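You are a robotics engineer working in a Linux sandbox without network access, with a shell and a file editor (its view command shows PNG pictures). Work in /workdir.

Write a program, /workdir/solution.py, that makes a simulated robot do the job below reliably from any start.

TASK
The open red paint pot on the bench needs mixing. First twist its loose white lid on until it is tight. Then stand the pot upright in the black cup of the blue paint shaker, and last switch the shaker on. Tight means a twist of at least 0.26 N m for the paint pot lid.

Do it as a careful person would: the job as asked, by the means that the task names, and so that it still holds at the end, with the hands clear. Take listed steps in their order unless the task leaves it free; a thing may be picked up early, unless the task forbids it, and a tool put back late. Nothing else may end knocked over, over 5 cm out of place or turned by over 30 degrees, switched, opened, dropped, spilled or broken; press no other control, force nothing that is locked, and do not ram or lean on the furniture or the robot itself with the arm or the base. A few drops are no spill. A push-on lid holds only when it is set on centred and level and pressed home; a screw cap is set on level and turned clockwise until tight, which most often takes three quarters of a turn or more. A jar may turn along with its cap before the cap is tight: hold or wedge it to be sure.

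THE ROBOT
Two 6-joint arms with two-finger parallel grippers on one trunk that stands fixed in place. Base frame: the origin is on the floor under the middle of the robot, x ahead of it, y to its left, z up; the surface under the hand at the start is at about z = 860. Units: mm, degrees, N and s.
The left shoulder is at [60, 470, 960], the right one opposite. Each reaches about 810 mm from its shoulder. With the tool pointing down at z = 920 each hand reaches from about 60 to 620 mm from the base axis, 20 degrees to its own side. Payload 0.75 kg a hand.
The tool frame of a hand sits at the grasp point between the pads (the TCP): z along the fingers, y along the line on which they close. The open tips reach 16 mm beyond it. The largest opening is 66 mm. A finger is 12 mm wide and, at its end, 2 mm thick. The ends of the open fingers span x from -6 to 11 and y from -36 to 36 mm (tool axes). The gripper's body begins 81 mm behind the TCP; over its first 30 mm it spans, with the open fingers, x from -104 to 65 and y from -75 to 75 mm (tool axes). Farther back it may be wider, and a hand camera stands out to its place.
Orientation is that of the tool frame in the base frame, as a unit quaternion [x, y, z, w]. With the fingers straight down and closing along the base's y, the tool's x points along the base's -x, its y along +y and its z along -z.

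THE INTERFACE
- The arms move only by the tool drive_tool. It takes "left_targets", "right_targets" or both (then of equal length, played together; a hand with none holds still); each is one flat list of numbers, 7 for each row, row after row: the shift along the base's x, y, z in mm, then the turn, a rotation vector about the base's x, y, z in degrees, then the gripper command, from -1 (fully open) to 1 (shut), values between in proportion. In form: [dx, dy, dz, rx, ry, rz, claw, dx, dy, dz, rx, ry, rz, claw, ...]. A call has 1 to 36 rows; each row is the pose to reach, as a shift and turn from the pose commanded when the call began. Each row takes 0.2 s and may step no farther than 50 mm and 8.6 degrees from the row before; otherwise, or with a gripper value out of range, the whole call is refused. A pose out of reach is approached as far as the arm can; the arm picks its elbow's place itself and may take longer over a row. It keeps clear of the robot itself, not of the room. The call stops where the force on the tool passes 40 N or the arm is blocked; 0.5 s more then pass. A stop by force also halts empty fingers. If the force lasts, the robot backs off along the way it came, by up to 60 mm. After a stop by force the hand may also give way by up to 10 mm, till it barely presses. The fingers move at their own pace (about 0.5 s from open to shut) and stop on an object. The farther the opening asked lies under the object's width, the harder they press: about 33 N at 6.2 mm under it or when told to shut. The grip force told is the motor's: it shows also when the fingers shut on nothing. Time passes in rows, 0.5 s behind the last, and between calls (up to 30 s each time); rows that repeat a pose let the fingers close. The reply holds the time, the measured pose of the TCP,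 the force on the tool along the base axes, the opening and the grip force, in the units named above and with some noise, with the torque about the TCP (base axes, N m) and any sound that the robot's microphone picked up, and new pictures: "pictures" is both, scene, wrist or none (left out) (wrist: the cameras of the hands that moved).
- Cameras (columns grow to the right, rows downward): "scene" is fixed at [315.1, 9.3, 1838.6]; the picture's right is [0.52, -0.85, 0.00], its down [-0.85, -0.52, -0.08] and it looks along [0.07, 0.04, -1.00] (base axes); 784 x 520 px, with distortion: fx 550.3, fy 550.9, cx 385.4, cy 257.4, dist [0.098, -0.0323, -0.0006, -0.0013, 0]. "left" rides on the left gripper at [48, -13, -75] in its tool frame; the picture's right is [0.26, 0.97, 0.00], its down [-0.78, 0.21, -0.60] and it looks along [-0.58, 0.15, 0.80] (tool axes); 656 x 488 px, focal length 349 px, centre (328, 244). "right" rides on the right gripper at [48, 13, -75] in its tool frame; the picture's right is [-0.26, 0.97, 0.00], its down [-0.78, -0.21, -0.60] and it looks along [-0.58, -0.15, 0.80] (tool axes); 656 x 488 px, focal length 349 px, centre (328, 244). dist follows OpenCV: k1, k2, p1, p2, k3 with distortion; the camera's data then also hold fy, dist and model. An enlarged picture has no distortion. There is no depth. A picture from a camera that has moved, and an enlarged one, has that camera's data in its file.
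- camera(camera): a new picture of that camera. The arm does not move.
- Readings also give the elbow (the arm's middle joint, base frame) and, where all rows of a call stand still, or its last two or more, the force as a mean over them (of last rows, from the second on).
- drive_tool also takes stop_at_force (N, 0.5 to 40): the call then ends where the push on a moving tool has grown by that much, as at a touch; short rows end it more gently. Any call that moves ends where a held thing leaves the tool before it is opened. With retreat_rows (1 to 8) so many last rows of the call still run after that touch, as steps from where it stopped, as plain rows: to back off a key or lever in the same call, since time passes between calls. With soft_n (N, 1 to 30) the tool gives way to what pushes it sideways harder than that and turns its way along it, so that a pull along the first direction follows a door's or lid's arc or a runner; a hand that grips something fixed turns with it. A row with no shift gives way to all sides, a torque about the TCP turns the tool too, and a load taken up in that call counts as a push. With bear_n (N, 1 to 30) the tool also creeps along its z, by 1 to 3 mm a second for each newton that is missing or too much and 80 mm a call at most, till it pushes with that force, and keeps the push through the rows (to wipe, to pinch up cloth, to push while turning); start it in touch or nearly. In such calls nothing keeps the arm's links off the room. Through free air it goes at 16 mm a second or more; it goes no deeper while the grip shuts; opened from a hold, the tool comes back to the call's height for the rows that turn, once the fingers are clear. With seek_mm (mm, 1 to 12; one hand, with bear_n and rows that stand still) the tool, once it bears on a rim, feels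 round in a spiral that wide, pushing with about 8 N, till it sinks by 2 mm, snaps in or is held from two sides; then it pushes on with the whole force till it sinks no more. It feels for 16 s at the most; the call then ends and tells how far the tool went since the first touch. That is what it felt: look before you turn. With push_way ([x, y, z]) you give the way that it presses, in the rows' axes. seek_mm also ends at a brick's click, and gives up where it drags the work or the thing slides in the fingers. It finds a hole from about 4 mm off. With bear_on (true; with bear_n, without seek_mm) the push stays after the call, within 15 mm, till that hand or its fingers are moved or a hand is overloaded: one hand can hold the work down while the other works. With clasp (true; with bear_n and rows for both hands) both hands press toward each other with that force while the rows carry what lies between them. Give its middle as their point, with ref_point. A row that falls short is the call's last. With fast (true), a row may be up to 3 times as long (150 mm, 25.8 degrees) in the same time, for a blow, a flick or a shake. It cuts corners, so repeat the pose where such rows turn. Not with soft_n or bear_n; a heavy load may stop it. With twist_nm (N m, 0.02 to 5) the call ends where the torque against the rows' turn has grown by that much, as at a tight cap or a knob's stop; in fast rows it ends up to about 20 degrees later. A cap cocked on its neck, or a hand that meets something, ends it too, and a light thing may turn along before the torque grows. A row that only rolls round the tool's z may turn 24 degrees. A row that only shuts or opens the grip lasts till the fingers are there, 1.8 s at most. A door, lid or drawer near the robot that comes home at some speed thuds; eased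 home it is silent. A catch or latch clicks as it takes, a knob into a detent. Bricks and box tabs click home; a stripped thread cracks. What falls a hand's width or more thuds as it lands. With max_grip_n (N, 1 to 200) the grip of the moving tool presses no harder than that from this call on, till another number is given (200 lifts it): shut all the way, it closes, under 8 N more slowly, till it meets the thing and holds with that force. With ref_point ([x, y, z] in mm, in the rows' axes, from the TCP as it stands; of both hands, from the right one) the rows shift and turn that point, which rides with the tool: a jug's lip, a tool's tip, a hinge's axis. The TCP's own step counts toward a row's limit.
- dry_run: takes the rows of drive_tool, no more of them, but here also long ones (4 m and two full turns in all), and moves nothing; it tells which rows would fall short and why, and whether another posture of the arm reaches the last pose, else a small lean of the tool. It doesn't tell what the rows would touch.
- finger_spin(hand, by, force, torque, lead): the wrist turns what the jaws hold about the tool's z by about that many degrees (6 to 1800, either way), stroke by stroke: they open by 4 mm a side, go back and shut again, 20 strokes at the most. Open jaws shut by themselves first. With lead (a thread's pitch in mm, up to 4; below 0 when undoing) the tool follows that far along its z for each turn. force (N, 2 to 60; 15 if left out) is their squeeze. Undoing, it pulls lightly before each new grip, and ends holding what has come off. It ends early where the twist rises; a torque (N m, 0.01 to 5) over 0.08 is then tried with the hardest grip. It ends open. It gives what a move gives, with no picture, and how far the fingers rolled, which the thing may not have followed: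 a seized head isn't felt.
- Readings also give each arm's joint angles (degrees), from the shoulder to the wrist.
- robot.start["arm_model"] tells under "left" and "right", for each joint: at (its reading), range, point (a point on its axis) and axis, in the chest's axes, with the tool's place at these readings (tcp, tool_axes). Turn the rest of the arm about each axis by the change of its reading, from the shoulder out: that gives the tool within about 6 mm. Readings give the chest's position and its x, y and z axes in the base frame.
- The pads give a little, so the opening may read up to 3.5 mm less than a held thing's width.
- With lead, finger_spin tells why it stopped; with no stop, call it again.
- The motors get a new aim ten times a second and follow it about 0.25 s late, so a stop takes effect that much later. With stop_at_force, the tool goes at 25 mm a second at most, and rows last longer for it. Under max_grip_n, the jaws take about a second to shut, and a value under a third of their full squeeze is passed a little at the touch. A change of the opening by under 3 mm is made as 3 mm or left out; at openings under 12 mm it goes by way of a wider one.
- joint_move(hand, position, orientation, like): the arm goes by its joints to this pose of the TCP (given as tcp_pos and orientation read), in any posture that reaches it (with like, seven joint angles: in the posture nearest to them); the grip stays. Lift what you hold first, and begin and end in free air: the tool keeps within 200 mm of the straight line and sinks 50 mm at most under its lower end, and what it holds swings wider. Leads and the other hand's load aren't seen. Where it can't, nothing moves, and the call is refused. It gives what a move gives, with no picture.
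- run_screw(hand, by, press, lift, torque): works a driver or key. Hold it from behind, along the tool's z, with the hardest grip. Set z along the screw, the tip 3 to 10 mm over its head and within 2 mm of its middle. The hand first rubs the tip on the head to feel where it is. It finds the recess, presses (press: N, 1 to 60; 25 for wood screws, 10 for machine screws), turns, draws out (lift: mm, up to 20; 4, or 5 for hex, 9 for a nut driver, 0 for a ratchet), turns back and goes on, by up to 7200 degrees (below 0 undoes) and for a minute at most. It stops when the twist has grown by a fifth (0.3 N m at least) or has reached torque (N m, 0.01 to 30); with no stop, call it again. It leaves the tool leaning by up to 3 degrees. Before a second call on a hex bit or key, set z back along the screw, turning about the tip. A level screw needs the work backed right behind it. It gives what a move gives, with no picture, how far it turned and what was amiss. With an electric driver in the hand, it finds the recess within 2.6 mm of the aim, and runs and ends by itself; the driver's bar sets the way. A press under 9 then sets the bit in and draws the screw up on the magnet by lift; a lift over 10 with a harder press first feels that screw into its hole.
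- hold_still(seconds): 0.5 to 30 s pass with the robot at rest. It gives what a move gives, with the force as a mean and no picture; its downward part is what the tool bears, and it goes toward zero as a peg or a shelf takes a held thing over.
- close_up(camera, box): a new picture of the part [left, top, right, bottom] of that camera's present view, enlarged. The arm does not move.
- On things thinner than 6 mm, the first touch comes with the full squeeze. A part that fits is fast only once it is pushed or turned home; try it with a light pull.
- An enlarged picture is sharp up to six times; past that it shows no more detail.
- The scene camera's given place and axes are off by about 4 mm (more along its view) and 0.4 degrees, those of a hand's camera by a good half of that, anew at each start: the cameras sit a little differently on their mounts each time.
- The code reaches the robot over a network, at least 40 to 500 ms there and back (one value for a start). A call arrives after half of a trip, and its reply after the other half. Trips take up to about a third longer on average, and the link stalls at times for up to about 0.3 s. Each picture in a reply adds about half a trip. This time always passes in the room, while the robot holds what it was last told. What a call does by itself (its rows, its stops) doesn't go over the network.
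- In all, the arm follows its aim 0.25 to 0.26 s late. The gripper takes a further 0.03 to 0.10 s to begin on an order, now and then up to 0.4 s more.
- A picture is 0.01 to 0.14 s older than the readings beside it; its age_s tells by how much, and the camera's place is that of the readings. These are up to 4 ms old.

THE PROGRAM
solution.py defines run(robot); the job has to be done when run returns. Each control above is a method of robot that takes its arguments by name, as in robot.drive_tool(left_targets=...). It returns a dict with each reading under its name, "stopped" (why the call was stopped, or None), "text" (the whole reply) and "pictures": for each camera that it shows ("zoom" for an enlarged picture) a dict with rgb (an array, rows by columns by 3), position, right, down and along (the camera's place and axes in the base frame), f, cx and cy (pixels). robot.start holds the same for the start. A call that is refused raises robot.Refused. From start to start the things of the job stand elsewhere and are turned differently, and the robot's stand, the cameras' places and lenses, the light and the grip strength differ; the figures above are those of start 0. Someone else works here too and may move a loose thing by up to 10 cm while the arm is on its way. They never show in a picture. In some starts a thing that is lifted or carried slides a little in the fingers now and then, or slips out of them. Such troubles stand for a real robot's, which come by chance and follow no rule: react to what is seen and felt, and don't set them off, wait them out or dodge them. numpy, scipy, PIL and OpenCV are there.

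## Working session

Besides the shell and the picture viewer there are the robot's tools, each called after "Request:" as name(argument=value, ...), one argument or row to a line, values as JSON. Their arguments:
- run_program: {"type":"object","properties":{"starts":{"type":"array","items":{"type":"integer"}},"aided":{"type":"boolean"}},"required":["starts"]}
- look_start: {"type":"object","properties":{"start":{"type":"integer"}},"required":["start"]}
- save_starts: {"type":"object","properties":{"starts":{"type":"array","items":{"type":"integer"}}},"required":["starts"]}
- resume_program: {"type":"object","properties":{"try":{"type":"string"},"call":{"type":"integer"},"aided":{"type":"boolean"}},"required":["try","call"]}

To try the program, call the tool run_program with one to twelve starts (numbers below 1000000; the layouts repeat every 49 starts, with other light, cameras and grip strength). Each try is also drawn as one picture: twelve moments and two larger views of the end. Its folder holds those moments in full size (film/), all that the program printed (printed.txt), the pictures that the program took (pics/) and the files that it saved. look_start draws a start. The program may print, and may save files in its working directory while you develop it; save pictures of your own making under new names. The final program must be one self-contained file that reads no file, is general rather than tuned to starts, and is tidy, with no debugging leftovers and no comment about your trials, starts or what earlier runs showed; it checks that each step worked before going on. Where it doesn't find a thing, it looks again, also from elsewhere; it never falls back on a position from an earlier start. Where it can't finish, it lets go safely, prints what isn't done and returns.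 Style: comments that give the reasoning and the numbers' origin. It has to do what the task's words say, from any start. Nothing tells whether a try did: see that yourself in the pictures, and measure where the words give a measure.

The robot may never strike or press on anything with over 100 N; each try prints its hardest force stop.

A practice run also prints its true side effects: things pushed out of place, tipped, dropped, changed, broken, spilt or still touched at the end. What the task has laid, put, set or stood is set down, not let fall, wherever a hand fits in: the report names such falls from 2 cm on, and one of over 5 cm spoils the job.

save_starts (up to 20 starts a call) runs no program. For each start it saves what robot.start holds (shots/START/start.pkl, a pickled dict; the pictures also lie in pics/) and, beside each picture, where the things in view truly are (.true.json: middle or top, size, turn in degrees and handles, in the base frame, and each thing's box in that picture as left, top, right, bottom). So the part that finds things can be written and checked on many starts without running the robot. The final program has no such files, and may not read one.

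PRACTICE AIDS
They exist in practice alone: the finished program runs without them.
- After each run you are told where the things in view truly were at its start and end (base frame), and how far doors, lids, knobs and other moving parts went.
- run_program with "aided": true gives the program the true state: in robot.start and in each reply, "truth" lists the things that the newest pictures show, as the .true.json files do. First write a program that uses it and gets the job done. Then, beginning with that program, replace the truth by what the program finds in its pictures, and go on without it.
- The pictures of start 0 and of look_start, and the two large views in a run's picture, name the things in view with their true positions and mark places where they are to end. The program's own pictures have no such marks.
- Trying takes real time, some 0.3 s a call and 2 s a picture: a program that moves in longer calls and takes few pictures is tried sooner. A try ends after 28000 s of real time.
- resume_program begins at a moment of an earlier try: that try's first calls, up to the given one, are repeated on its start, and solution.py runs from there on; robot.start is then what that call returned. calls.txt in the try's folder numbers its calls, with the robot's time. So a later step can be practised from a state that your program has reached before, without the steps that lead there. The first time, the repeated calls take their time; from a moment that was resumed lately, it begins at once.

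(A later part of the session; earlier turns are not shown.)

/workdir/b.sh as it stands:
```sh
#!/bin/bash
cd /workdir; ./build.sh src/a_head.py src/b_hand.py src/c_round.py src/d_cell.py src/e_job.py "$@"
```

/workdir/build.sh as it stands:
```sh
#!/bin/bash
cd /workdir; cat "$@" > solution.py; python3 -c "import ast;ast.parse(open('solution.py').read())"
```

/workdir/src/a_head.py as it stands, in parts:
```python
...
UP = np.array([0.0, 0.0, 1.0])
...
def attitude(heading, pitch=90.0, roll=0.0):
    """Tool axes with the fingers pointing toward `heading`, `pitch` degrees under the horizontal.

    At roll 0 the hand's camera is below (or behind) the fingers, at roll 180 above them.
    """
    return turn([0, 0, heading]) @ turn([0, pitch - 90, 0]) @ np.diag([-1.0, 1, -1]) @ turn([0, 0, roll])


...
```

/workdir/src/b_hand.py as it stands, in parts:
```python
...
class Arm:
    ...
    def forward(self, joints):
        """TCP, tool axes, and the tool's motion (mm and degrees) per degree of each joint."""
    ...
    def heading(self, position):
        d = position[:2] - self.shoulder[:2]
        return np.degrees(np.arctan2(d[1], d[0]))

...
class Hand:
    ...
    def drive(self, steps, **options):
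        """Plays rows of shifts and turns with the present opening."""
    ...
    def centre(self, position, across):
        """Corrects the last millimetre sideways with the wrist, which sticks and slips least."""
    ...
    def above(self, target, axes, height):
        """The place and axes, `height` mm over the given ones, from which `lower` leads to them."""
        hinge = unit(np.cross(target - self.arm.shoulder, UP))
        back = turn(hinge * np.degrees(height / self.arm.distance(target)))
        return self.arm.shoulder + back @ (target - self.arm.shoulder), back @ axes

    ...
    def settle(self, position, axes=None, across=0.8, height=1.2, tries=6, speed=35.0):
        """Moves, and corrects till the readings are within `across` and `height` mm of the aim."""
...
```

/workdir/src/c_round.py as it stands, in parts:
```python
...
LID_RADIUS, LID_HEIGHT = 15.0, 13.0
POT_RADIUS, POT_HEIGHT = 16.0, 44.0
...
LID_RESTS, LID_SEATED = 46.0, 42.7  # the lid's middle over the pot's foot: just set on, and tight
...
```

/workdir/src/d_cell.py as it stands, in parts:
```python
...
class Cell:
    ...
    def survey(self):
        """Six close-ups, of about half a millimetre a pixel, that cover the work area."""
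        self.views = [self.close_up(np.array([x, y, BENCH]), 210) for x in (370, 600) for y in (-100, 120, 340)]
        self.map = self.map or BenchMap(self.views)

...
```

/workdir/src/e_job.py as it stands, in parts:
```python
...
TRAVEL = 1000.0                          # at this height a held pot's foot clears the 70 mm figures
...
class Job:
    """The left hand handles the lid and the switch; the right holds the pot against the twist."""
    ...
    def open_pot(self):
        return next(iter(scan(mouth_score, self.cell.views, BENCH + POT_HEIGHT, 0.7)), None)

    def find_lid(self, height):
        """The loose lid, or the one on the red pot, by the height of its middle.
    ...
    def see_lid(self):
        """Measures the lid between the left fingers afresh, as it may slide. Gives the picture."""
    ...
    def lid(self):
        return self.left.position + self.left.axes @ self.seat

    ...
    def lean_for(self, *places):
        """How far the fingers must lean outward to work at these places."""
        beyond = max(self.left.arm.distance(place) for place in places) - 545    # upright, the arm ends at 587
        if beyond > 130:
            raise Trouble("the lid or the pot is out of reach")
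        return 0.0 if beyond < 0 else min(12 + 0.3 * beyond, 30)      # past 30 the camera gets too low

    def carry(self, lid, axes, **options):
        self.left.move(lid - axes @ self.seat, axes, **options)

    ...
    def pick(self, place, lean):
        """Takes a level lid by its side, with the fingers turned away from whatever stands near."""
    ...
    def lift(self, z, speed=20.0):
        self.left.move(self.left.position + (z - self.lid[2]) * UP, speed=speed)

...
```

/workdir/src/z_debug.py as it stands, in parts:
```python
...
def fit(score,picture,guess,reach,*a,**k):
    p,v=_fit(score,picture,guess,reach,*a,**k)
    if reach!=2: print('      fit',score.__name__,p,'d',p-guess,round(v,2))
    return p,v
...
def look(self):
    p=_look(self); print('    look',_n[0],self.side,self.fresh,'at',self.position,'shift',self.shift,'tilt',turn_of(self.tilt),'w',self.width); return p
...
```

```bash
cd /workdir && cat src/c_round.py src/d_cell.py
```

```text
# --------------------------------------------------------------------------------------------
# Finding things by their outlines
# --------------------------------------------------------------------------------------------

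# Sizes in mm, measured in the pictures against the bench.
LID_RADIUS, LID_HEIGHT = 15.0, 13.0
POT_RADIUS, POT_HEIGHT = 16.0, 44.0
MOUTH_RADIUS = 10.2                 # where the red paint meets the white neck
LID_RESTS, LID_SEATED = 46.0, 42.7  # the lid's middle over the pot's foot: just set on, and tight
CUP_FLOOR, CUP_MIDDLE, CUP_RIM = BENCH + 70, BENCH + 77, BENCH + 84
LEVEL = np.eye(3)[:2]


def ring(radius, axis=UP, count=48):
    """A circle round an axis, anticlockwise as seen from its tip."""
    first = unit(np.cross(axis, [0.3, 1.0, 0.1]))
    angles = np.linspace(0, 2 * np.pi, count, endpoint=False)[:, None]
    return radius * (first * np.cos(angles) + np.cross(axis, first) * np.sin(angles))


def rounded_box(half_x, half_y, corner, count=64):
    """A level rectangle with round corners, anticlockwise."""
    rays = ring(1.0, count=count)
    inner = np.array([half_x - corner, half_y - corner, 0])
    points = rays * (half_x + half_y)
    for _ in range(20):
        points -= rays * (np.linalg.norm(np.maximum(np.abs(points) - inner, 0), axis=1, keepdims=True) - corner)
    return points


CUP_OUTLINE, SHAKER_OUTLINE = rounded_box(23.1, 23.1, 18.6), rounded_box(53, 49, 13)


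def outline_steps(picture, image, middles, rim, height, gap, axis=UP):
    """How much higher `image` is inside than outside, all round the outlines of upright prisms."""
    points = np.asarray(middles)[..., None, :] + rim
    along = np.roll(rim, -1, 0) - np.roll(rim, 1, 0)
    # On the side that faces the camera the outline is the lower rim, elsewhere the upper.
    facing = ((picture.position - points) * np.cross(along, axis)).sum(-1, keepdims=True) > 0
    points = points + np.where(facing, -0.5, 0.5) * height * axis
    return picture.edge_steps(image, points, points + 0.1 * along, gap)


def lid_score(picture, middles, gap=2.0, axis=UP, radius=LID_RADIUS):
    """Near 1 where a colourless drum of the lid's size stands against wood or red paint."""
    steps = outline_steps(picture, picture.grey, middles, ring(radius, axis), LID_HEIGHT, gap, axis)
    return np.tanh(1.5 * gap * steps).mean(-1)


def mouth_score(picture, middles, gap=2.0):
    """Near 1 where red paint shows in the neck of an open pot."""
    return np.tanh(gap * outline_steps(picture, picture.red, middles, ring(MOUTH_RADIUS), 0, gap)).mean(-1)


def cup_score(picture, middles, gap=2.0, yaw=0.0):
    """Near 1 where the black cup, a rounded square, stands against the blue shaker."""
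    rim = CUP_OUTLINE @ turn([0, 0, yaw]).T
    return np.tanh(-2 * gap * outline_steps(picture, picture.blue, middles, rim, 9.0, gap)).mean(-1)


def foot_score(picture, middles, gap=2.0, axis=UP):
    """Near 1 where the near edge of the pot's foot shows against the cup or the shaker."""
    rim = ring(POT_RADIUS - 0.5, axis)
    near = unit(rim) @ unit(np.cross(np.cross(axis, picture.position - np.reshape(middles, (-1, 3))[0]), axis)) > 0.3
    steps = outline_steps(picture, picture.light, middles, rim, 0, gap, axis)
    return np.tanh(gap * steps[..., near]).mean(-1)


def red_share(picture, lid):
    """How much of the side of the pot under this lid is red; its label is white."""
    rim = ring(POT_RADIUS)
    rim = rim[rim @ unit((picture.position - lid) * [1, 1, 0]) > 0.3 * POT_RADIUS]
    points = (lid + rim + np.arange(-40, -8, 2)[:, None, None] * UP).reshape(-1, 3)
    return float((pixels(picture.red, picture.project(points)) > 0.65).mean())


def fit(score, picture, guess, reach, directions=LEVEL, **shape):
    """The best place within `reach` mm of the guess along the given directions, and its score."""
    steps = np.arange(-reach, reach + 0.1, 0.8)
    offsets = lattice(*[steps] * len(directions)).reshape(-1, len(directions))
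    best = offsets[score(picture, guess + offsets @ directions, **shape).argmax()]
    best = guess + climb(lambda x: score(picture, guess + x @ directions, 1.0, **shape), best, 0.5) @ directions
    return best, float(score(picture, best, **shape))


def scan(score, pictures, z, least):
    """All places on the bench, at the height z, that score at least `least`; the best first."""
    grid = lattice(np.arange(*WORK_X, 2.0), np.arange(*WORK_Y, 2.0), [z]).reshape(-1, 3)
    found = []
    for picture in pictures:
        places = grid[picture.shows(grid, 25)]
        places = places[pixels(picture.inner_wood, picture.project(places)) == 0]
        scores = score(picture, places, 3.0)
        while len(scores) and scores.max() > least - 0.15:
            guess = places[scores.argmax()]
            found.append(fit(score, picture, guess, 2))
            scores[np.linalg.norm(places - guess, axis=1) < LID_RADIUS] = -1
    best = []
    for place, value in sorted(found, key=lambda f: -f[1]):
        if value >= least and all(np.linalg.norm(place - other) > LID_RADIUS for other, _ in best):
            best.append((place, value))
    return [place for place, _ in best]


def shaker_yaw(picture, cup):
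    """How the shaker is turned, from its blue outline. The cup sits 8 mm behind its middle."""
    def score(x, gap):
        rim = (SHAKER_OUTLINE - [8, 0, 0]) @ turn([0, 0, x[2]]).T
        middle = [cup[0] + x[0], cup[1] + x[1], BENCH + 33]
        return np.tanh(2 * gap * outline_steps(picture, picture.blue, middle, rim, 38, gap)).mean()
    rough = max(np.arange(-90.0, 90, 2), key=lambda yaw: score([0, 0, yaw], 6))
    return climb(lambda x: score(x, 3), np.array([0, 0, rough]), 1.5)[2]


# --------------------------------------------------------------------------------------------
# The workplace
# --------------------------------------------------------------------------------------------

class Cell:
    """The two hands and the fixed camera."""

    def __init__(self, robot):
        self.robot, self.last = robot, robot.start
        self.clicks = 0
        self.scene = Picture(robot.start["pictures"]["scene"])
        self.left, self.right = Hand(self, "left"), Hand(self, "right")
        for hand in (self.left, self.right):
            hand.find_mount(Picture(robot.start["pictures"][hand.side]))
        self.views, self.map = [], None

    def call(self, name, **arguments):
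        try:
            reply = getattr(self.robot, name)(**arguments)
        except self.robot.Refused as refusal:
            raise Trouble(f"{name} was refused: {refusal}") from refusal
        if "left_tcp_pos" in reply:
            self.last = reply
        self.clicks += "click" in reply["text"]
        return reply

    def close_up(self, point, half_width):
        half = half_width * self.scene.focal[0] / np.linalg.norm(self.scene.position - point) * np.array([1, 0.8])
        middle = self.scene.project(point)
        box = np.clip([middle - half, middle + half], 0, self.scene.size).ravel()
        return Picture(self.call("close_up", camera="scene", box=[int(edge) for edge in box])["pictures"]["zoom"])

    def survey(self):
        """Six close-ups, of about half a millimetre a pixel, that cover the work area."""
        self.views = [self.close_up(np.array([x, y, BENCH]), 210) for x in (370, 600) for y in (-100, 120, 340)]
        self.map = self.map or BenchMap(self.views)

    def clutter(self, points):
        """1 where no close-up shows bare wood under a point, else 0."""
        below = points * [1, 1, 0] + BENCH * UP
        bare = [view.shows(below) * pixels(view.wood.astype(np.float32), view.project(below)) for view in self.views]
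        return 1 - np.max(bare, axis=0)
```

```bash
cd /workdir && cat src/e_job.py src/z_debug.py
```

```text
# --------------------------------------------------------------------------------------------
# The job
# --------------------------------------------------------------------------------------------

PARK = np.array([250.0, 470, 1160])      # the left hand, out of the fixed camera's way; mirrored for the right
REST = np.array([280.0, -200, 1100])     # the right hand waiting, clear of the left one and the spray booth
# Where the two hands meet on the pot (the lid's middle): the lowest place where the right
# gripper, which reaches 104 mm below its fingers when level, clears the things on the bench.
MEETING = np.array([340.0, 140, 1077])
FROM_RIGHT = attitude(80, 0, 180)
TRAVEL = 1000.0                          # at this height a held pot's foot clears the 70 mm figures
LID_OPENING = 46.0                       # 8 mm of room on each side of the lid
# The wrist's reading includes its friction, which is measured and taken off. The aim lies well
# over the 0.26 N m that the task asks for, and under the 0.4 N m at which the pads slip.
TWIST_AIM, TWIST_ENOUGH = 0.33, 0.28
PADDLE = np.array([-84.0, -28, -51.5])   # the switch's paddle at TOUCH, from the cup, in the shaker's axes


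class Job:
    """The left hand handles the lid and the switch; the right holds the pot against the twist."""

    def __init__(self, robot):
        self.cell = Cell(robot)
        self.left, self.right = self.cell.left, self.cell.right
        self.seat = self.up = None       # the held lid's middle and axis, in the left tool's frame
        self.radius = LID_RADIUS         # the lid's radius as the left camera sees it
        self.home = None                 # where the held thing was taken from (the lid's middle)
        self.cup = self.yaw = None
        self.tight = False

    # ---- looking

    def survey(self):
        left = self.left
        if left.position[2] < TRAVEL:
            left.move(left.position + (TRAVEL - left.position[2]) * UP)
        if self.cell.map:
            left.wind(0)
        left.move(PARK, attitude(0))
        if not self.cell.map:
            self.right.move(PARK * [1, -1, 1], attitude(0))
        self.cell.survey()

    def open_pot(self):
        return next(iter(scan(mouth_score, self.cell.views, BENCH + POT_HEIGHT, 0.7)), None)

    def find_lid(self, height):
        """The loose lid, or the one on the red pot, by the height of its middle.

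        From above, the lids of the other pots look the same. The hand's camera tells them apart.
        """
        left = self.left
        left.opening = LID_OPENING
        for guess in sorted(scan(lid_score, self.cell.views, BENCH + height, 0.6), key=left.arm.distance):
            axes = attitude(left.arm.heading(guess))
            short = max(0, left.arm.distance(guess) - 500)      # an upright hand reaches 560 mm up here
            left.move(np.append(guess[:2], TRAVEL) + short * axes[:, 0], axes)
            picture = left.look()
            place, score = fit(lid_score, picture, guess, 10)
            if score > 0.75 and (height < LID_HEIGHT or red_share(picture, place) > 0.15):
                return place
        raise Trouble("the lid isn't to be seen where it was expected")

    def find_shaker(self):
        cups = scan(cup_score, self.cell.views, CUP_MIDDLE, 0.6)
        if not cups:
            raise Trouble("the shaker's cup isn't to be seen")
        picture = self.cell.close_up(cups[0], 130)
        self.yaw = shaker_yaw(picture, cups[0])
        self.cup = fit(cup_score, picture, cups[0], 3, yaw=self.yaw)[0]

    def see_lid(self):
        """Measures the lid between the left fingers afresh, as it may slide. Gives the picture."""
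        left = self.left
        if left.opening == 0 and not left.holding:
            raise Trouble("the lid slipped out of the fingers")
        picture = left.look()
        middle, score = fit(lid_score, picture, self.lid, 5, left.axes.T, axis=left.axes @ self.up, radius=self.radius)
        if score < 0.4:
            raise Trouble("the lid isn't between the fingers")
        self.seat = left.axes.T @ (middle - left.position)
        return picture

    @property
    def lid(self):
        return self.left.position + self.left.axes @ self.seat

    # ---- the left hand with the lid

    def lean_for(self, *places):
        """How far the fingers must lean outward to work at these places."""
        beyond = max(self.left.arm.distance(place) for place in places) - 545    # upright, the arm ends at 587
        if beyond > 130:
            raise Trouble("the lid or the pot is out of reach")
        return 0.0 if beyond < 0 else min(12 + 0.3 * beyond, 30)      # past 30 the camera gets too low

    def carry(self, lid, axes, **options):
        self.left.move(lid - axes @ self.seat, axes, **options)

    def grasp(self):
        self.left.grip(0)
        if not 26 < self.left.width < 32:
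            raise Trouble("the fingers didn't close on the lid")

    def pick(self, place, lean):
        """Takes a level lid by its side, with the fingers turned away from whatever stands near."""
        left = self.left
        # The tips end level with the lid's lower edge; leaning pads meet it farther along x.
        sine = np.sin(np.radians(lean))
        seat = np.array([10 * sine, 0, 10 + 4 * sine])
        hull = np.array([[x, side * (LID_OPENING / 2 + 2 + 0.6 * back + room), TIP - back]
                         for x in (-12, -4, 4, 12) for side in (-1, 1) for back in range(0, 60, 6) for room in (0, 5)])

        def crowding(offset):
            axes = attitude(left.arm.heading(place) + offset, 90 - lean)
            return self.cell.clutter(place + (hull - seat) @ axes.T).mean() + abs(offset) / 2000
        offset = min(np.arange(-90, 91, 10) * (0.4 if lean else 1), key=crowding)
        axes = attitude(left.arm.heading(place) + offset, 90 - lean)
        self.seat, self.up = seat, axes.T @ UP
        for height in (65, 25):
            left.settle(place + height * UP - axes @ seat, axes, across=2, height=3)
            place, score = fit(lid_score, left.look(), place, 8)
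            if score < 0.7:
                raise Trouble("the lid has been moved")
        left.settle(place - axes @ seat, axes, height=0.8, speed=8)
        self.grasp()
        self.home = place
        # Blur and shading shift an edge a little. While the lid's height is still known, learn
        # its seeming radius, from which its distance is told later.
        picture = left.look()
        place = fit(lid_score, picture, place, 4)[0]
        *shift, self.radius = climb(lambda x: lid_score(picture, place + x[:2] @ LEVEL, 1.0, radius=x[2]),
                                    np.array([0, 0, LID_RADIUS]), 0.3)
        self.seat = left.axes.T @ (place + shift @ LEVEL - left.position)

    def lift(self, z, speed=20.0):
        self.left.move(self.left.position + (z - self.lid[2]) * UP, speed=speed)

    def level_axes(self, heading):
        """The left tool's axes at this heading that keep the held lid level."""
        return attitude(heading, 90 - self.lean)

    def set_lid_on(self, mouth, lean):
        """Sets the lid on the pot and starts it on its thread; tells whether the pot came along."""
        left = self.left
        # Upright, the wrist starts where it has 160 degrees to go and the gripper's long side
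        # sweeps round on the robot's side. Leaning, the whole hand swings about the pot.
        axes = attitude(left.arm.heading(mouth) + (35 if lean else -15), 90 - lean)
        self.carry(mouth + 51 * UP - 12 * axes[:, 0], axes)      # from here the camera sees past the lid
        mouth, score = fit(mouth_score, self.see_lid(), mouth, 12)
        if score < 0.6:
            return None
        target = mouth + (LID_RESTS - POT_HEIGHT) * UP
        start, tipped = left.above(target, axes, 10)
        left.settle(start - tipped @ self.seat, tipped, across=1.2, height=2, speed=15)
        self.see_lid()
        left.centre(start - left.axes @ self.seat, 0.45)         # the neck takes the lid within 1.5 mm
        seated = left.lower(left.position[2] + target[2] - self.lid[2], 1.2)
        if seated:
            self.home = target
            if lean:
                for _ in range(5):
                    axes = turn([0, 0, -14]) @ axes
                    self.carry(target - 0.5 * UP, axes)
            else:
                left.roll(150, step=12)
        self.lift(target[2] + 20, speed=6)
        self.lift(target[2] + 60)
        left_behind = fit(mouth_score, self.see_lid(), mouth, 8)[1] > 0.6
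        if left_behind:
            self.home = self.lid_home
        return not left_behind

    def cap(self, mouth):
        """Ends with the pot hanging from its lid in the left hand."""
        place = self.find_lid(LID_HEIGHT / 2)
        lean = self.lean_for(place, mouth)
        self.pick(place, lean)
        self.lid_home = self.home
        self.lift(TRAVEL - 40)
        for _ in range(3):
            done = self.set_lid_on(mouth, lean)
            if done:
                return
            if done is None:
                self.survey()
                mouth = self.open_pot()
                if mouth is None or self.lean_for(mouth) > lean:
                    break
            else:
                self.left.wind(0)
        raise Trouble("the lid didn't go on the pot")

    # ---- both hands

    def ready_right(self):
        """Brings the right hand level, into the posture from which it reaches the meeting place."""
        right = self.right
        if right.axes[2, 2] < -0.5:
            self.cell.call("joint_move", hand="right", position=REST.tolist(), like=[22, -21, 0, 144, 108, 64, 53],
                           orientation=Rotation.from_matrix(FROM_RIGHT).as_quat().tolist())
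            right.aim = FROM_RIGHT

    def to_meeting(self):
        left = self.left
        if self.lid[2] < TRAVEL:
            self.lift(TRAVEL)
        if left.axes[2, 2] < -0.99:
            left.wind(0)
        # Turn about the vertical only, and stand the pot upright again.
        side = left.axes[:, 1]
        axes = turn([0, 0, (55 - np.degrees(np.arctan2(side[1], side[0])) + 90) % 180 - 90]) @ left.axes
        axes = turn(np.degrees(np.cross(axes @ self.up, UP))) @ axes
        self.carry(MEETING, axes)
        picture = self.see_lid()
        if red_share(picture, self.lid) < 0.05:
            raise Trouble("the pot isn't under the lid")

    def hold_body(self):
        """The right hand takes the pot low on its body, well under the left one's fingers."""
        right = self.right
        grasp = self.lid - 32 * UP - 4 * FROM_RIGHT[:, 2]
        right.opening = OPEN
        for back in (110, 55):
            right.move(grasp - back * FROM_RIGHT[:, 2], FROM_RIGHT)
            right.look()
        right.settle(grasp - 55 * FROM_RIGHT[:, 2], FROM_RIGHT, across=1.5, height=2)
        right.settle(grasp, FROM_RIGHT, across=1, height=1.5, speed=15)
        right.grip(0)
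        if not 28 < right.width < 34:
            raise Trouble("the right hand didn't get the pot")

    def release_body(self):
        right = self.right
        right.grip(OPEN)
        right.move(right.position - 80 * FROM_RIGHT[:, 2], speed=20)
        right.move(REST, FROM_RIGHT)

    def regrip(self, axes, wrist, seat):
        """While the right hand holds the pot, the left takes the lid anew with these axes."""
        left = self.left
        if not self.right.holding:
            raise Trouble("the pot slipped out of the right hand")
        left.grip(LID_OPENING)
        self.see_lid()
        lid = self.lid
        left.move(left.position + 25 * UP, speed=15)
        if axes[2, 2] < -0.99:
            left.move(lid + 35 * UP, turn(np.degrees(np.cross(left.axes[:, 2], -UP))) @ left.axes)
        left.wind(wrist)
        left.move(lid + 15 * UP - axes @ seat, axes)
        self.seat, self.up = left.axes.T @ (lid - left.position), left.axes.T @ UP
        self.see_lid()
        left.settle(self.lid - axes @ seat, axes, across=0.7, speed=10)
        self.seat, self.up = seat, left.axes.T @ UP

    def tighten(self):
        """Turns the lid till it resists hard, and does so again at once under a fresh grip.

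        A wrist that has drifted off the lid's axis also meets resistance; a fresh grip ends that.
        """
        left = self.left
        for _ in range(6):
            self.regrip(attitude(100), 150, np.array([0, 0, 10.5]))
            twists = []
            for _ in range(3):
                left.roll(2, rest=2)
                twists.append(left.twist)
            friction = np.clip(np.mean(twists), 0.02, 0.1)
            self.grasp()
            start, twists = left.joints[6], [0.0]
            while left.joints[6] > -160 and twists[-1] < TWIST_AIM and left.width > 26.5:
                # Once it seats, the twist grows by 0.02 N m a degree.
                left.roll(12 if twists[-1] < 0.13 and start - left.joints[6] > 12 else 4, rest=3)
                twists.append(left.twist - friction)
                if len(twists) > 4 and min(twists[-4:]) > TWIST_ENOUGH - 0.05 and twists[-1] < twists[-4] + 0.03:
                    break                # no longer rising: the pads slip, or the hand is off the axis
            if max(twists[:6]) > TWIST_ENOUGH:
                self.tight = True
                return
        raise Trouble("the lid didn't get tight")

    # ---- the shaker

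    def slant(self, place):
        """Nearly level fingers reach the cup; 12 degrees off the arm's line the wrist is in range."""
        return attitude(self.left.arm.heading(place) + 12, 30, 180)

    def stand_in_cup(self):
        left = self.left
        for _ in range(3):
            axes = self.slant(self.cup)
            level = turn(np.degrees(np.cross(axes @ self.up, UP))) @ axes
            floor = np.append(self.cup[:2], CUP_FLOOR)
            # From 100 mm short of it, the whole cup shows beyond the lid.
            self.carry(floor + (LID_SEATED + 45) * UP - 100 * unit(axes[:, 2] * [1, 1, 0]), level)
            cup, score = fit(cup_score, self.see_lid(), self.cup, 6, yaw=self.yaw)
            if score < 0.5:
                self.carry(MEETING, level)
                self.cell.survey()
                self.find_shaker()
                continue
            start, tipped = left.above(floor, level, 26)
            foot = self.seat - LID_SEATED * self.up
            left.move(start + 10 * UP - tipped @ foot, tipped)
            left.settle(start - tipped @ foot, tipped, across=1.5, height=3)
            picture = self.see_lid()
            seen, score = fit(foot_score, picture, self.lid - LID_SEATED * left.axes @ self.up, 4, axis=left.axes @ self.up)
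            foot = self.seat - LID_SEATED * self.up
            left.centre(start - left.axes @ foot, 0.6)
            # The cup starts the motor if it is pressed down, so stop just over its floor.
            over = left.position[2] - (left.position + left.axes @ foot)[2]
            if left.lower(CUP_RIM - 5 + over, 1.5) and left.lower(CUP_FLOOR + 2.5 + over, 1.5):
                left.grip(50)
                left.move(left.position - 60 * left.axes[:, 2], speed=15)
                if not self.in_cup(left.look()):
                    raise Trouble("the pot doesn't stand in the cup")
                return
            self.lift(CUP_RIM + LID_SEATED + 25, speed=8)
        raise Trouble("the pot didn't go into the cup")

    def in_cup(self, picture):
        """Whether a lid shows where that of a pot standing in the cup would be."""
        expected = np.append(self.cup[:2], CUP_FLOOR + LID_SEATED)
        return fit(lid_score, picture, expected, 5)[1] > 0.45

    def pot_into_cup(self):
        self.survey()
        if self.cup is not None and self.tight and self.in_cup(self.cell.close_up(self.cup, 130)):
            return
        self.find_shaker()
        self.ready_right()
        mouth = self.open_pot()
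        if mouth is not None:
            self.cap(mouth)
        else:
            place = self.find_lid(LID_SEATED + 1.5)
            self.pick(place, self.lean_for(place))
        self.to_meeting()
        self.hold_body()
        self.tighten()
        self.regrip(attitude(-35, 30, 180), -140, np.array([2.0, 0, 7]))
        self.grasp()
        self.release_body()
        self.stand_in_cup()

    def switch_on(self):
        """Pinches the paddle by its sides and lifts it from TOUCH to RUN."""
        left = self.left
        frame = turn([0, 0, self.yaw])
        paddle = self.cup + frame @ PADDLE
        # The steepest fingers that reach with the elbow still bent keep the camera over the pots.
        for pitch in range(66, 45, -3):
            along = attitude(left.arm.heading(paddle) + 15, pitch)[:, 2]
            across = unit(frame[:, 1] - along * (along @ frame[:, 1]))
            axes = np.stack([np.cross(across, along), across, along], 1)
            grasp = paddle - axes @ [4, 0, 10]
            joints, miss = left.solve(grasp, axes, np.array([45.0, 45, 0, 60, 0, 50, 45]))
            if miss < 1 and joints[3] > 42:
                break
        left.opening = 34
        left.move(np.append(grasp[:2] - 90 * unit(along[:2]), TRAVEL + 20))
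        left.wind(joints[6])
        left.move(left.position, axes)
        for back in (70, 25):
            left.settle(grasp - back * along, axes, across=2, height=3)
            left.look()
        left.settle(grasp, axes, across=1, height=1.5, speed=10)
        left.grip(0, max_grip_n=10)
        pinched, clicks, start = 7 < left.width < 17, self.cell.clicks, left.position[2]
        # The paddle's whole travel is 15 mm, but the stretched arm gives by 2 mm a newton.
        for _ in range(8):
            if not pinched or self.cell.clicks > clicks or left.position[2] > start + 14:
                break
            left.drive([np.append(share * 6 * UP, np.zeros(3)) for share in (0.5, 1, 1)])
        left.grip(34, max_grip_n=200)
        left.move(left.position - 60 * along, speed=15)
        self.survey()
        if not self.running():
            raise Trouble("the shaker doesn't run")

    def running(self):
        return True

    # ---- when a step fails

    def free_hands(self):
        """Sets down whatever is held, where it was taken from, and opens both hands."""
        left, right = self.left, self.right
        if left.holding and left.axes[2, 0] > 0.5:       # a slanted hand can't get down to the bench
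            if not right.holding:
                self.to_meeting()
                self.hold_body()
        if right.holding:
            self.regrip(attitude(-35), 15, np.array([0, 0, 10.5]))
            self.grasp()
        if right.position[1] > REST[1] + 50 and self.cell.map:
            self.release_body()
        if left.holding:
            self.lift(max(self.lid[2], TRAVEL - 30))
            self.carry(np.append(self.home[:2], self.lid[2]), left.axes)
            self.carry(self.home + 12 * UP, left.axes, speed=20)
            left.lower(left.position[2] + self.home[2] - self.lid[2], 2)
        left.grip(LID_OPENING, max_grip_n=200)

    def persist(self, step, tries):
        for remaining in reversed(range(tries)):
            try:
                return step()
            except Trouble as trouble:
                print(f"Trouble: {trouble}.")
                self.free_hands()
                if not remaining:
                    raise


def run(robot):
    job = Job(robot)
    undone = "the pot isn't in the shaker and the shaker isn't on"
    try:
        job.persist(job.pot_into_cup, 6)
        undone = "the shaker isn't on"
        job.persist(job.switch_on, 3)
        print("Done: the lid is tight, the pot stands in the cup and the shaker runs.")
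    except Trouble as trouble:
        print(f"Not done: {'' if job.tight else 'the lid is not tight, '}{undone} ({trouble}).")


# ---- development tracing
import pickle,functools
np.set_printoptions(precision=1,suppress=True,linewidth=170)
_n=[0]; _job=[None]
_call=Cell.call
def call(self,name,**k):
    r=_call(self,name,**k); _n[0]+=1
    extra=[l for l in r['text'].split('\n') if not l.startswith(('left_','right_','chest','clock','left joints','right joints','stops so far')) and 'times; it has' not in l and l!='taken' and l.strip()]
    if extra: print('  [%d %s]'%(_n[0],name),extra)
    if 'truth' in r and r.get('pictures') and name=='camera':
        print('        truth',[(t['name'][6:],t['centre'],t['yaw'],t['tilt']) for t in r['truth'] if t['name'] in('paint pot','paint pot lid') and np.hypot(*(np.array(t['centre'])-self.left.position)[:2])<35])
    return r
Cell.call=call
_fit=fit
def fit(score,picture,guess,reach,*a,**k):
    p,v=_fit(score,picture,guess,reach,*a,**k)
    if reach!=2: print('      fit',score.__name__,p,'d',p-guess,round(v,2))
    return p,v
_red=red_share
def red_share(*a):
    v=_red(*a); print('      red',round(v,2)); return v
_look=Hand.look
def look(self):
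    p=_look(self); print('    look',_n[0],self.side,self.fresh,'at',self.position,'shift',self.shift,'tilt',turn_of(self.tilt),'w',self.width); return p
Hand.look=look
def trace(cls,name,after=None):
    f=getattr(cls,name)
    def g(self,*a,**k):
        n=_n[0]
        if after is None: print('>',name,n,'t=%.0f'%_job[0].cell.last['clock'] if _job[0] else '',*[x for x in a if np.size(x)<4])
        r=f(self,*a,**k)
        if after: 
            s=after(self,r,a,_n[0]-n)
            if s: print('    '+name,s)
        return r
    setattr(cls,name,g)
for m in 'survey find_lid find_shaker pick set_lid_on to_meeting hold_body release_body regrip tighten stand_in_cup switch_on free_hands'.split(): trace(Job,m)
trace(Job,'see_lid',lambda s,r,a,n:'seat %s r %.2f'%(s.seat,s.radius))
trace(Job,'grasp',lambda s,r,a,n:'w %.1f F %.0f'%(s.left.width,s.left.reading('finger_force')))
trace(Hand,'settle',lambda s,r,a,n:'' if r else 'FAILED miss %s'%s.miss(a[0],a[1]))
trace(Hand,'centre',lambda s,r,a,n:'%s n=%d miss %s'%(r,n,a[0]-s.position))
trace(Hand,'lower',lambda s,r,a,n:'%s n=%d dz %.1f'%(r,n,s.position[2]-a[0]))
_roll=Hand.roll
def roll(self,angle,**k):
    _roll(self,angle,**k)
    if 0<angle<13: print('(%d %.2f)'%(self.joints[6],self.twist),end='')
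Hand.roll=roll
_init=Job.__init__
def init(self,robot): _init(self,robot); _job[0]=self
Job.__init__=init
def running(self):
    print('cup',[(_fit(lid_score,self.cell.close_up(self.cup,90),np.append(self.cup[:2],CUP_FLOOR+LID_SEATED),8)) for _ in range(6)],self.cup); return True
Job.running=running
```

```bash
cd /workdir && ls runs | tail -12 && cat runs/027_start3/printed.txt | cut -c1-220 | head -150
```

```text
022_start0
023_start0
024_start0
025_start0
026_start19
026_start27
026_start31
026_start33
026_start44
026_start9
027_start0
027_start3
> survey 0 t=0
> find_shaker 8 t=6
      fit cup_score [659.3  85.2 937. ] d [0.  0.1 0. ] 0.98
> find_lid 10 t=12 6.5
        truth [('pot lid', [500.0, 250.0, 866.0], 180.0, 0)]
    look 12 left True at [501.6 260.1 991.1] shift [1.3 3.  0.5] tilt [-2.7 -0.3 -0.2] w 46.0
      fit lid_score [501.9 254.8 866.5] d [-0.1 -0.1  0. ] 0.97
> pick 12 t=18 [501.9 254.8 866.5] 0.0
        truth [('pot lid', [500.0, 250.0, 866.0], 180.0, 0)]
    look 14 left True at [500.5 253.4 941.5] shift [ 0.9  3.  -0.2] tilt [-2.9 -0.1 -0.1] w 46.0
      fit lid_score [502.  255.3 866.5] d [0.  0.5 0. ] 0.97
        truth [('pot lid', [500.0, 250.0, 866.0], 180.0, 0)]
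    look 16 left True at [501.2 256.7 903.8] shift [ 0.8  3.  -0.1] tilt [-2.8 -0.1  0.2] w 46.0
      fit lid_score [502.  255.4 866.5] d [-0.  0.  0.] 0.96
    settle FAILED miss [-0.7 -1.5  0.6  0.2  0.1 -0.1]
    grasp w 28.5 F 26
        truth [('pot lid', [501.0, 250.0, 867.0], -180.0, 0)]
    look 24 left True at [502.2 256.1 876.1] shift [0.8 3.1 0.1] tilt [-2.7 -0.   0.4] w 28.5
      fit lid_score [502.7 255.2 866.5] d [ 0.7 -0.2  0. ] 0.75
> set_lid_on 25 t=37 [414.4 222.6 904. ] 0.0
        truth [('pot', [412.0, 218.0, 882.0], -71.0, 0), ('pot lid', [420.0, 206.0, 961.0], -164.0, 0)]
    look 27 left True at [421.6 211.1 969.8] shift [0.5 1.7 0.1] tilt [-2.7  0.2  0.1] w 28.5
      fit lid_score [422.  210.7 960.1] d [-0.2  0.1 -0.1] 0.71
    see_lid seat [-0.7 -0.   9.7] r 14.73
      fit mouth_score [414.4 222.8 904. ] d [0.  0.1 0. ] 0.96
        truth [('pot', [412.0, 218.0, 882.0], -71.0, 0), ('pot lid', [414.0, 217.0, 915.0], -164.0, 1)]
    look 33 left True at [415.5 222.6 924.5] shift [0.8 1.7 0.1] tilt [-2.7  0.1  0.4] w 28.5
      fit lid_score [416.1 222.1 915. ] d [-0.   0.2  0.1] 0.56
    see_lid seat [-0.5  0.1  9.5] r 14.73
    centre True n=4 miss [-0.1 -0.1  0.3]
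    lower False n=5 dz 2.8
        truth [('pot', [410.0, 221.0, 882.0], -69.0, 0), ('pot lid', [412.0, 218.0, 957.0], -162.0, 11)]
    look 45 left True at [413.6 223.6 965.2] shift [ 0.3  1.3 -0.8] tilt [-2.7  0.1  0.2] w 28.5
      fit lid_score [414.1 222.8 954.6] d [ 0.4 -0.7 -1.1] 0.64
    see_lid seat [-1.4 -0.1 10.6] r 14.73
      fit mouth_score [412.2 225.2 904. ] d [-2.2  2.4  0. ] 0.72
> set_lid_on 46 t=65 [414.4 222.6 904. ] 0.0
        truth [('pot', [410.0, 221.0, 882.0], -69.0, 0), ('pot lid', [420.0, 210.0, 962.0], -162.0, 8)]
    look 48 left True at [421.8 215.8 971. ] shift [ 0.2  1.9 -0.1] tilt [-2.7  0.1  0.1] w 28.5
      fit lid_score [423.2 214.  959.6] d [ 0.5 -0.6 -0.8] 0.66
    see_lid seat [-2.2 -0.2 11.4] r 14.73
      fit mouth_score [412.  225.5 904. ] d [-2.3  2.9  0. ] 0.96
        truth [('pot', [410.0, 221.0, 882.0], -69.0, 0), ('pot lid', [409.0, 220.0, 920.0], -162.0, 7)]
    look 51 left True at [411.  225.8 928.4] shift [ 0.5  1.5 -0.1] tilt [-2.6  0.   0.4] w 28.5
      fit lid_score [411.1 225.1 919.1] d [-1.4  1.2  2.1] 0.52
    see_lid seat [-0.3 -0.4  9.3] r 14.73
    centre True n=6 miss [ 0.1 -0.2 -3.7]
    lower True n=3 dz 1.0
        truth [('pot', [410.0, 225.0, 937.0], 137.0, 7), ('pot lid', [407.0, 226.0, 961.0], 47.0, 7)]
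    look 64 left True at [410.8 229.6 969.5] shift [-0.7  2.1 -0.1] tilt [-2.4  0.4  0. ] w 28.5
      fit lid_score [408.6 230.2 958.3] d [-1.8 -0.3 -1.9] 0.5
    see_lid seat [-1.9  0.5 11.2] r 14.73
      fit mouth_score [409.2 223.  904. ] d [-2.8 -2.5  0. ] 0.24
> to_meeting 64 t=91
        truth [('pot', [334.0, 139.0, 1059.0], -58.0, 8), ('pot lid', [337.0, 137.0, 1083.0], -148.0, 8)]
    look 68 left True at [ 338.3  142.7 1090.4] shift [-0.9  2.8 -1.1] tilt [-2.7  0.6 -0.7] w 28.5
      fit lid_score [ 340.3  141.8 1079. ] d [ 0.  -0.3 -0.1] 0.79
    see_lid seat [-2.1  0.3 11.3] r 14.73
      red 0.19
> hold_body 68 t=98
        truth [('pot', [334.0, 138.0, 1060.0], -58.0, 8), ('pot lid', [337.0, 137.0, 1084.0], -148.0, 8)]
    look 70 right True at [ 339.2   28.2 1038.5] shift [17.5 -3.8  2. ] tilt [ 1.6  2.9 -4.2] w 66.0
        truth [('pot', [334.0, 138.0, 1060.0], -58.0, 8), ('pot lid', [337.0, 136.0, 1084.0], -148.0, 8)]
    look 72 right True at [ 333.6   83.2 1048.9] shift [19.9 -3.7  3.4] tilt [ 1.7  3.8 -3.9] w 66.0
    settle FAILED miss [-0.1 -0.1  1.5  0.1  0.   0. ]
> tighten 80 t=114
> regrip 80 t=114 150 [ 0.   0.  10.5]
        truth [('pot', [338.0, 137.0, 1062.0], -58.0, 4), ('pot lid', [339.0, 136.0, 1086.0], -146.0, 4)]
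    look 82 left True at [ 338.3  141.6 1092.7] shift [-0.6  2.5 -1.1] tilt [-2.6  0.7 -0.7] w 46.4
      fit lid_score [ 342.1  140.9 1083.5] d [1.8 0.3 2. ] 0.93
    see_lid seat [-3.4  1.6  9.3] r 14.73
        truth [('pot', [339.0, 137.0, 1064.0], -58.0, 4), ('pot lid', [340.0, 136.0, 1088.0], -146.0, 4)]
    look 87 left True at [ 344.   138.3 1106. ] shift [-1.1  3.6  0.4] tilt [-2.4  0.9 -0.8] w 46.4
      fit lid_score [ 342.1  140.8 1086.8] d [ 0.6 -1.3  1.9] 0.77
    see_lid seat [-2.6  1.2 19.2] r 14.73
(149 0.05)(147 0.05)(145 0.04)    grasp w 28.6 F 26
(141 0.05)(137 0.13)(133 0.15)(129 0.14)(117 0.10)(105 0.07)(93 0.10)(81 0.03)(69 0.08)(57 0.12)(45 0.02)(33 0.07)(21 0.10)(9 0.12)(-2 0.11)(-14 0.03)(-26 0.12)(-38 0.10)(-50 0.08)(-62 0.12)(-74 0.07)(-86 0.06)(-98 0.11)
        truth [('pot', [337.0, 137.0, 1071.0], -59.0, 0), ('pot lid', [337.0, 137.0, 1092.0], -46.0, 0)]
    look 124 left False at [ 341.7  144.  1100.7] shift [-1.1  3.6  0.4] tilt [-2.4  0.9 -0.8] w 46.0
      fit lid_score [ 340.4  143.  1090.7] d [-1.3 -0.9  0.5] 0.58
    see_lid seat [-1.3  0.8 10.1] r 14.73
        truth [('pot', [338.0, 137.0, 1070.0], -59.0, 0), ('pot lid', [338.0, 137.0, 1091.0], -46.0, 0)]
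    look 130 left True at [ 340.6  141.8 1113.6] shift [-1.6  3.8 -0. ] tilt [-2.4  0.8 -0.9] w 46.0
      fit lid_score [ 340.2  142.4 1089.2] d [ 0.2 -0.8 -1. ] 0.82
    see_lid seat [-0.6  0.4 24.3] r 14.73
    settle FAILED miss [ 0.5 -0.7  0.4 -0.2 -0.2  0. ]
(149 0.03)(147 -0.00)(145 0.07)    grasp w 28.5 F 26
(142 0.30)(138 0.23)(134 0.30)(130 0.40)> regrip 144 t=199 -140 [2. 0. 7.]
        truth [('pot', [338.0, 137.0, 1069.0], -60.0, 0), ('pot lid', [338.0, 137.0, 1090.0], -48.0, 0)]
    look 146 left True at [ 341.5  142.9 1099.1] shift [-0.7  3.7  0.6] tilt [-2.4  0.9 -0.8] w 46.0
      fit lid_score [ 341.2  141.9 1089.5] d [-0.3 -1.   0.9] 0.85
    see_lid seat [1.1 0.1 9.6] r 14.73
        truth [('pot', [339.0, 136.0, 1070.0], -60.0, 0), ('pot lid', [339.0, 137.0, 1091.0], -48.0, 0)]
    look 151 left True at [ 333.2  146.4 1103.8] shift [-1.8  6.5 -1.2] tilt [-1.3  1.3 -0.3] w 46.0
      fit lid_score [ 341.4  141.1 1088.9] d [ 1.3 -3.9  1.3] 0.87
    see_lid seat [-7.8 -0.1 15.9] r 14.73
    grasp w 29.2 F 26
> release_body 155 t=216
> stand_in_cup 158 t=222
        truth [('pot', [563.0, 120.0, 993.0], -46.0, 0), ('pot lid', [563.0, 119.0, 1014.0], -34.0, 0)]
    look 160 left True at [ 559.3  126.5 1014.1] shift [-1.   8.  -0.8] tilt [-1.5  0.9  0. ] w 29.2
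      fit lid_score [ 565.2  124.3 1013.5] d [-0.7  0.3  1.1] 0.5
    see_lid seat [ 2.6 -0.   5.8] r 14.73
      fit cup_score [658.9  85.2 937. ] d [-0.4  0.1  0. ] 0.48
> find_shaker 167 t=228
      fit cup_score [659.3  85.1 937. ] d [0.  0.1 0. ] 0.98
        truth [('pot', [560.0, 117.0, 992.0], -46.0, 1), ('pot lid', [560.0, 117.0, 1013.0], -34.0, 1)]
    look 170 left True at [ 556.2  124.  1012.7] shift [-1.   8.1 -1.1] tilt [-1.6  0.8  0. ] w 29.1
      fit lid_score [ 562.   121.8 1012. ] d [-0.1  0.1  0. ] 0.54
    see_lid seat [ 2.6 -0.   5.7] r 14.73
      fit cup_score [658.5  85.4 937. ] d [-0.8  0.2  0. ] 0.56
        truth [('pot', [659.0, 81.0, 982.0], -46.0, 2), ('pot lid', [658.0, 81.0, 1003.0], -34.0, 2)]
    look 173 left True at [ 653.2   88.6 1002.6] shift [-1.   8.7  0.4] tilt [-1.5  0.4 -0. ] w 29.1
      fit lid_score [ 659.2   86.2 1001.6] d [ 0.2 -0.2 -0.6] 0.72
    see_lid seat [2.1 0.1 6.2] r 14.73
      fit foot_score [660.4  86.1 958.9] d [-0.4  0.8  0. ] 0.99
    centre True n=3 miss [ 0.4 -0.4  1.2]
    lower True n=1 dz 0.2
    lower True n=1 dz -3.0
        truth []
    look 181 left True at [607.9 104.3 980.8] shift [-0.4  8.4  0.3] tilt [-1.7  0.6  0. ] w 50.1
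      fit lid_score [659.2  85.2 972.7] d [-0.1  0.   0. ] 0.9
> switch_on 181 t=248
        truth []
    look 187 left True at [543.9  71.1 956. ] shift [0.1 5.9 1.1] tilt [-2.3  0.1 -0.4] w 34.0
        truth []
    look 192 left True at [562.8  65.2 917.4] shift [0.2 6.1 1.8] tilt [-2.3  0.2 -0.3] w 34.0
    settle FAILED miss [-1.8  1.4  0.6  0.3  0.5  0. ]
  [204 drive_tool] ['heard: click']
> survey 206 t=284
cup [(array([659.8,  92.3, 972.7]), 0.9448445439338684), (array([659.5,  89.8, 972.7]), 0.9267802238464355), (array([659.5,  85.6, 972.7]), 0.918423593044281), (array([659.5,  87.9, 972.7]), 0.9426717758178711), (array([
Done: the lid is tight, the pot stands in the cup and the shaker runs.
```

```bash
cd /workdir && cat > src/z_seton.py <<'EOF'


# ---- experiment: how true is the descent?
np.set_printoptions(precision=1,suppress=True,linewidth=170)
def run(robot):
    job=Job(robot); left=job.left
    job.survey(); mouth=job.open_pot()
    place=job.find_lid(LID_HEIGHT/2); lean=job.lean_for(place,mouth); job.pick(place,lean); job.lift(TRAVEL-40)
    print('seat0',job.seat,'lean',lean)
    axes = attitude(left.arm.heading(mouth) + (35 if lean else -15), 90 - lean)
    job.carry(mouth + 51 * UP - 12 * axes[:, 0], axes)
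    m0=mouth
    mouth, score = fit(mouth_score, job.see_lid(), mouth, 12)
    print('seat1',job.seat,'mouth',mouth-m0,round(score,2))
    if score<0.6: return
    target = mouth + (LID_RESTS - POT_HEIGHT) * UP
    start, tipped = left.above(target, axes, 10)
    left.settle(start - tipped @ job.seat, tipped, across=1.2, height=2, speed=15)
    s=job.seat.copy(); job.see_lid(); print('seat2',job.seat,'at',job.lid-start); job.seat=s
    j0=left.joints
    left.centre(start - left.axes @ job.seat, 0.45)
    print('centred',job.lid-start,left.joints-j0,end=' '); left.look(); print('seen',job.lid-start,left.fresh)
    j0=left.joints
    swing = left.arm.forward(left.joints)[2][:, 1]
    angle = (target[2] - job.lid[2]) / swing[2] + left.SLACK[1]
    for k in range(3):
        left.drive([swing * angle * share for share in np.append(np.arange(1, 7) / 6, 1)]); angle=0.25
        print('low',job.lid-target,left.joints-j0,end=' '); left.look(); print('seen',job.lid-target,left.fresh)
        if job.lid[2]-target[2]<1.2: break
    job.lift(target[2]+20,speed=6)
    job.carry(mouth + 51 * UP - 12 * axes[:, 0], axes)
    m1, score = fit(mouth_score, job.see_lid(), mouth, 8)
    print('after',job.seat,m1-mouth,round(score,2))
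EOF
./b.sh src/z_seton.py
```

```text
(no output)
```

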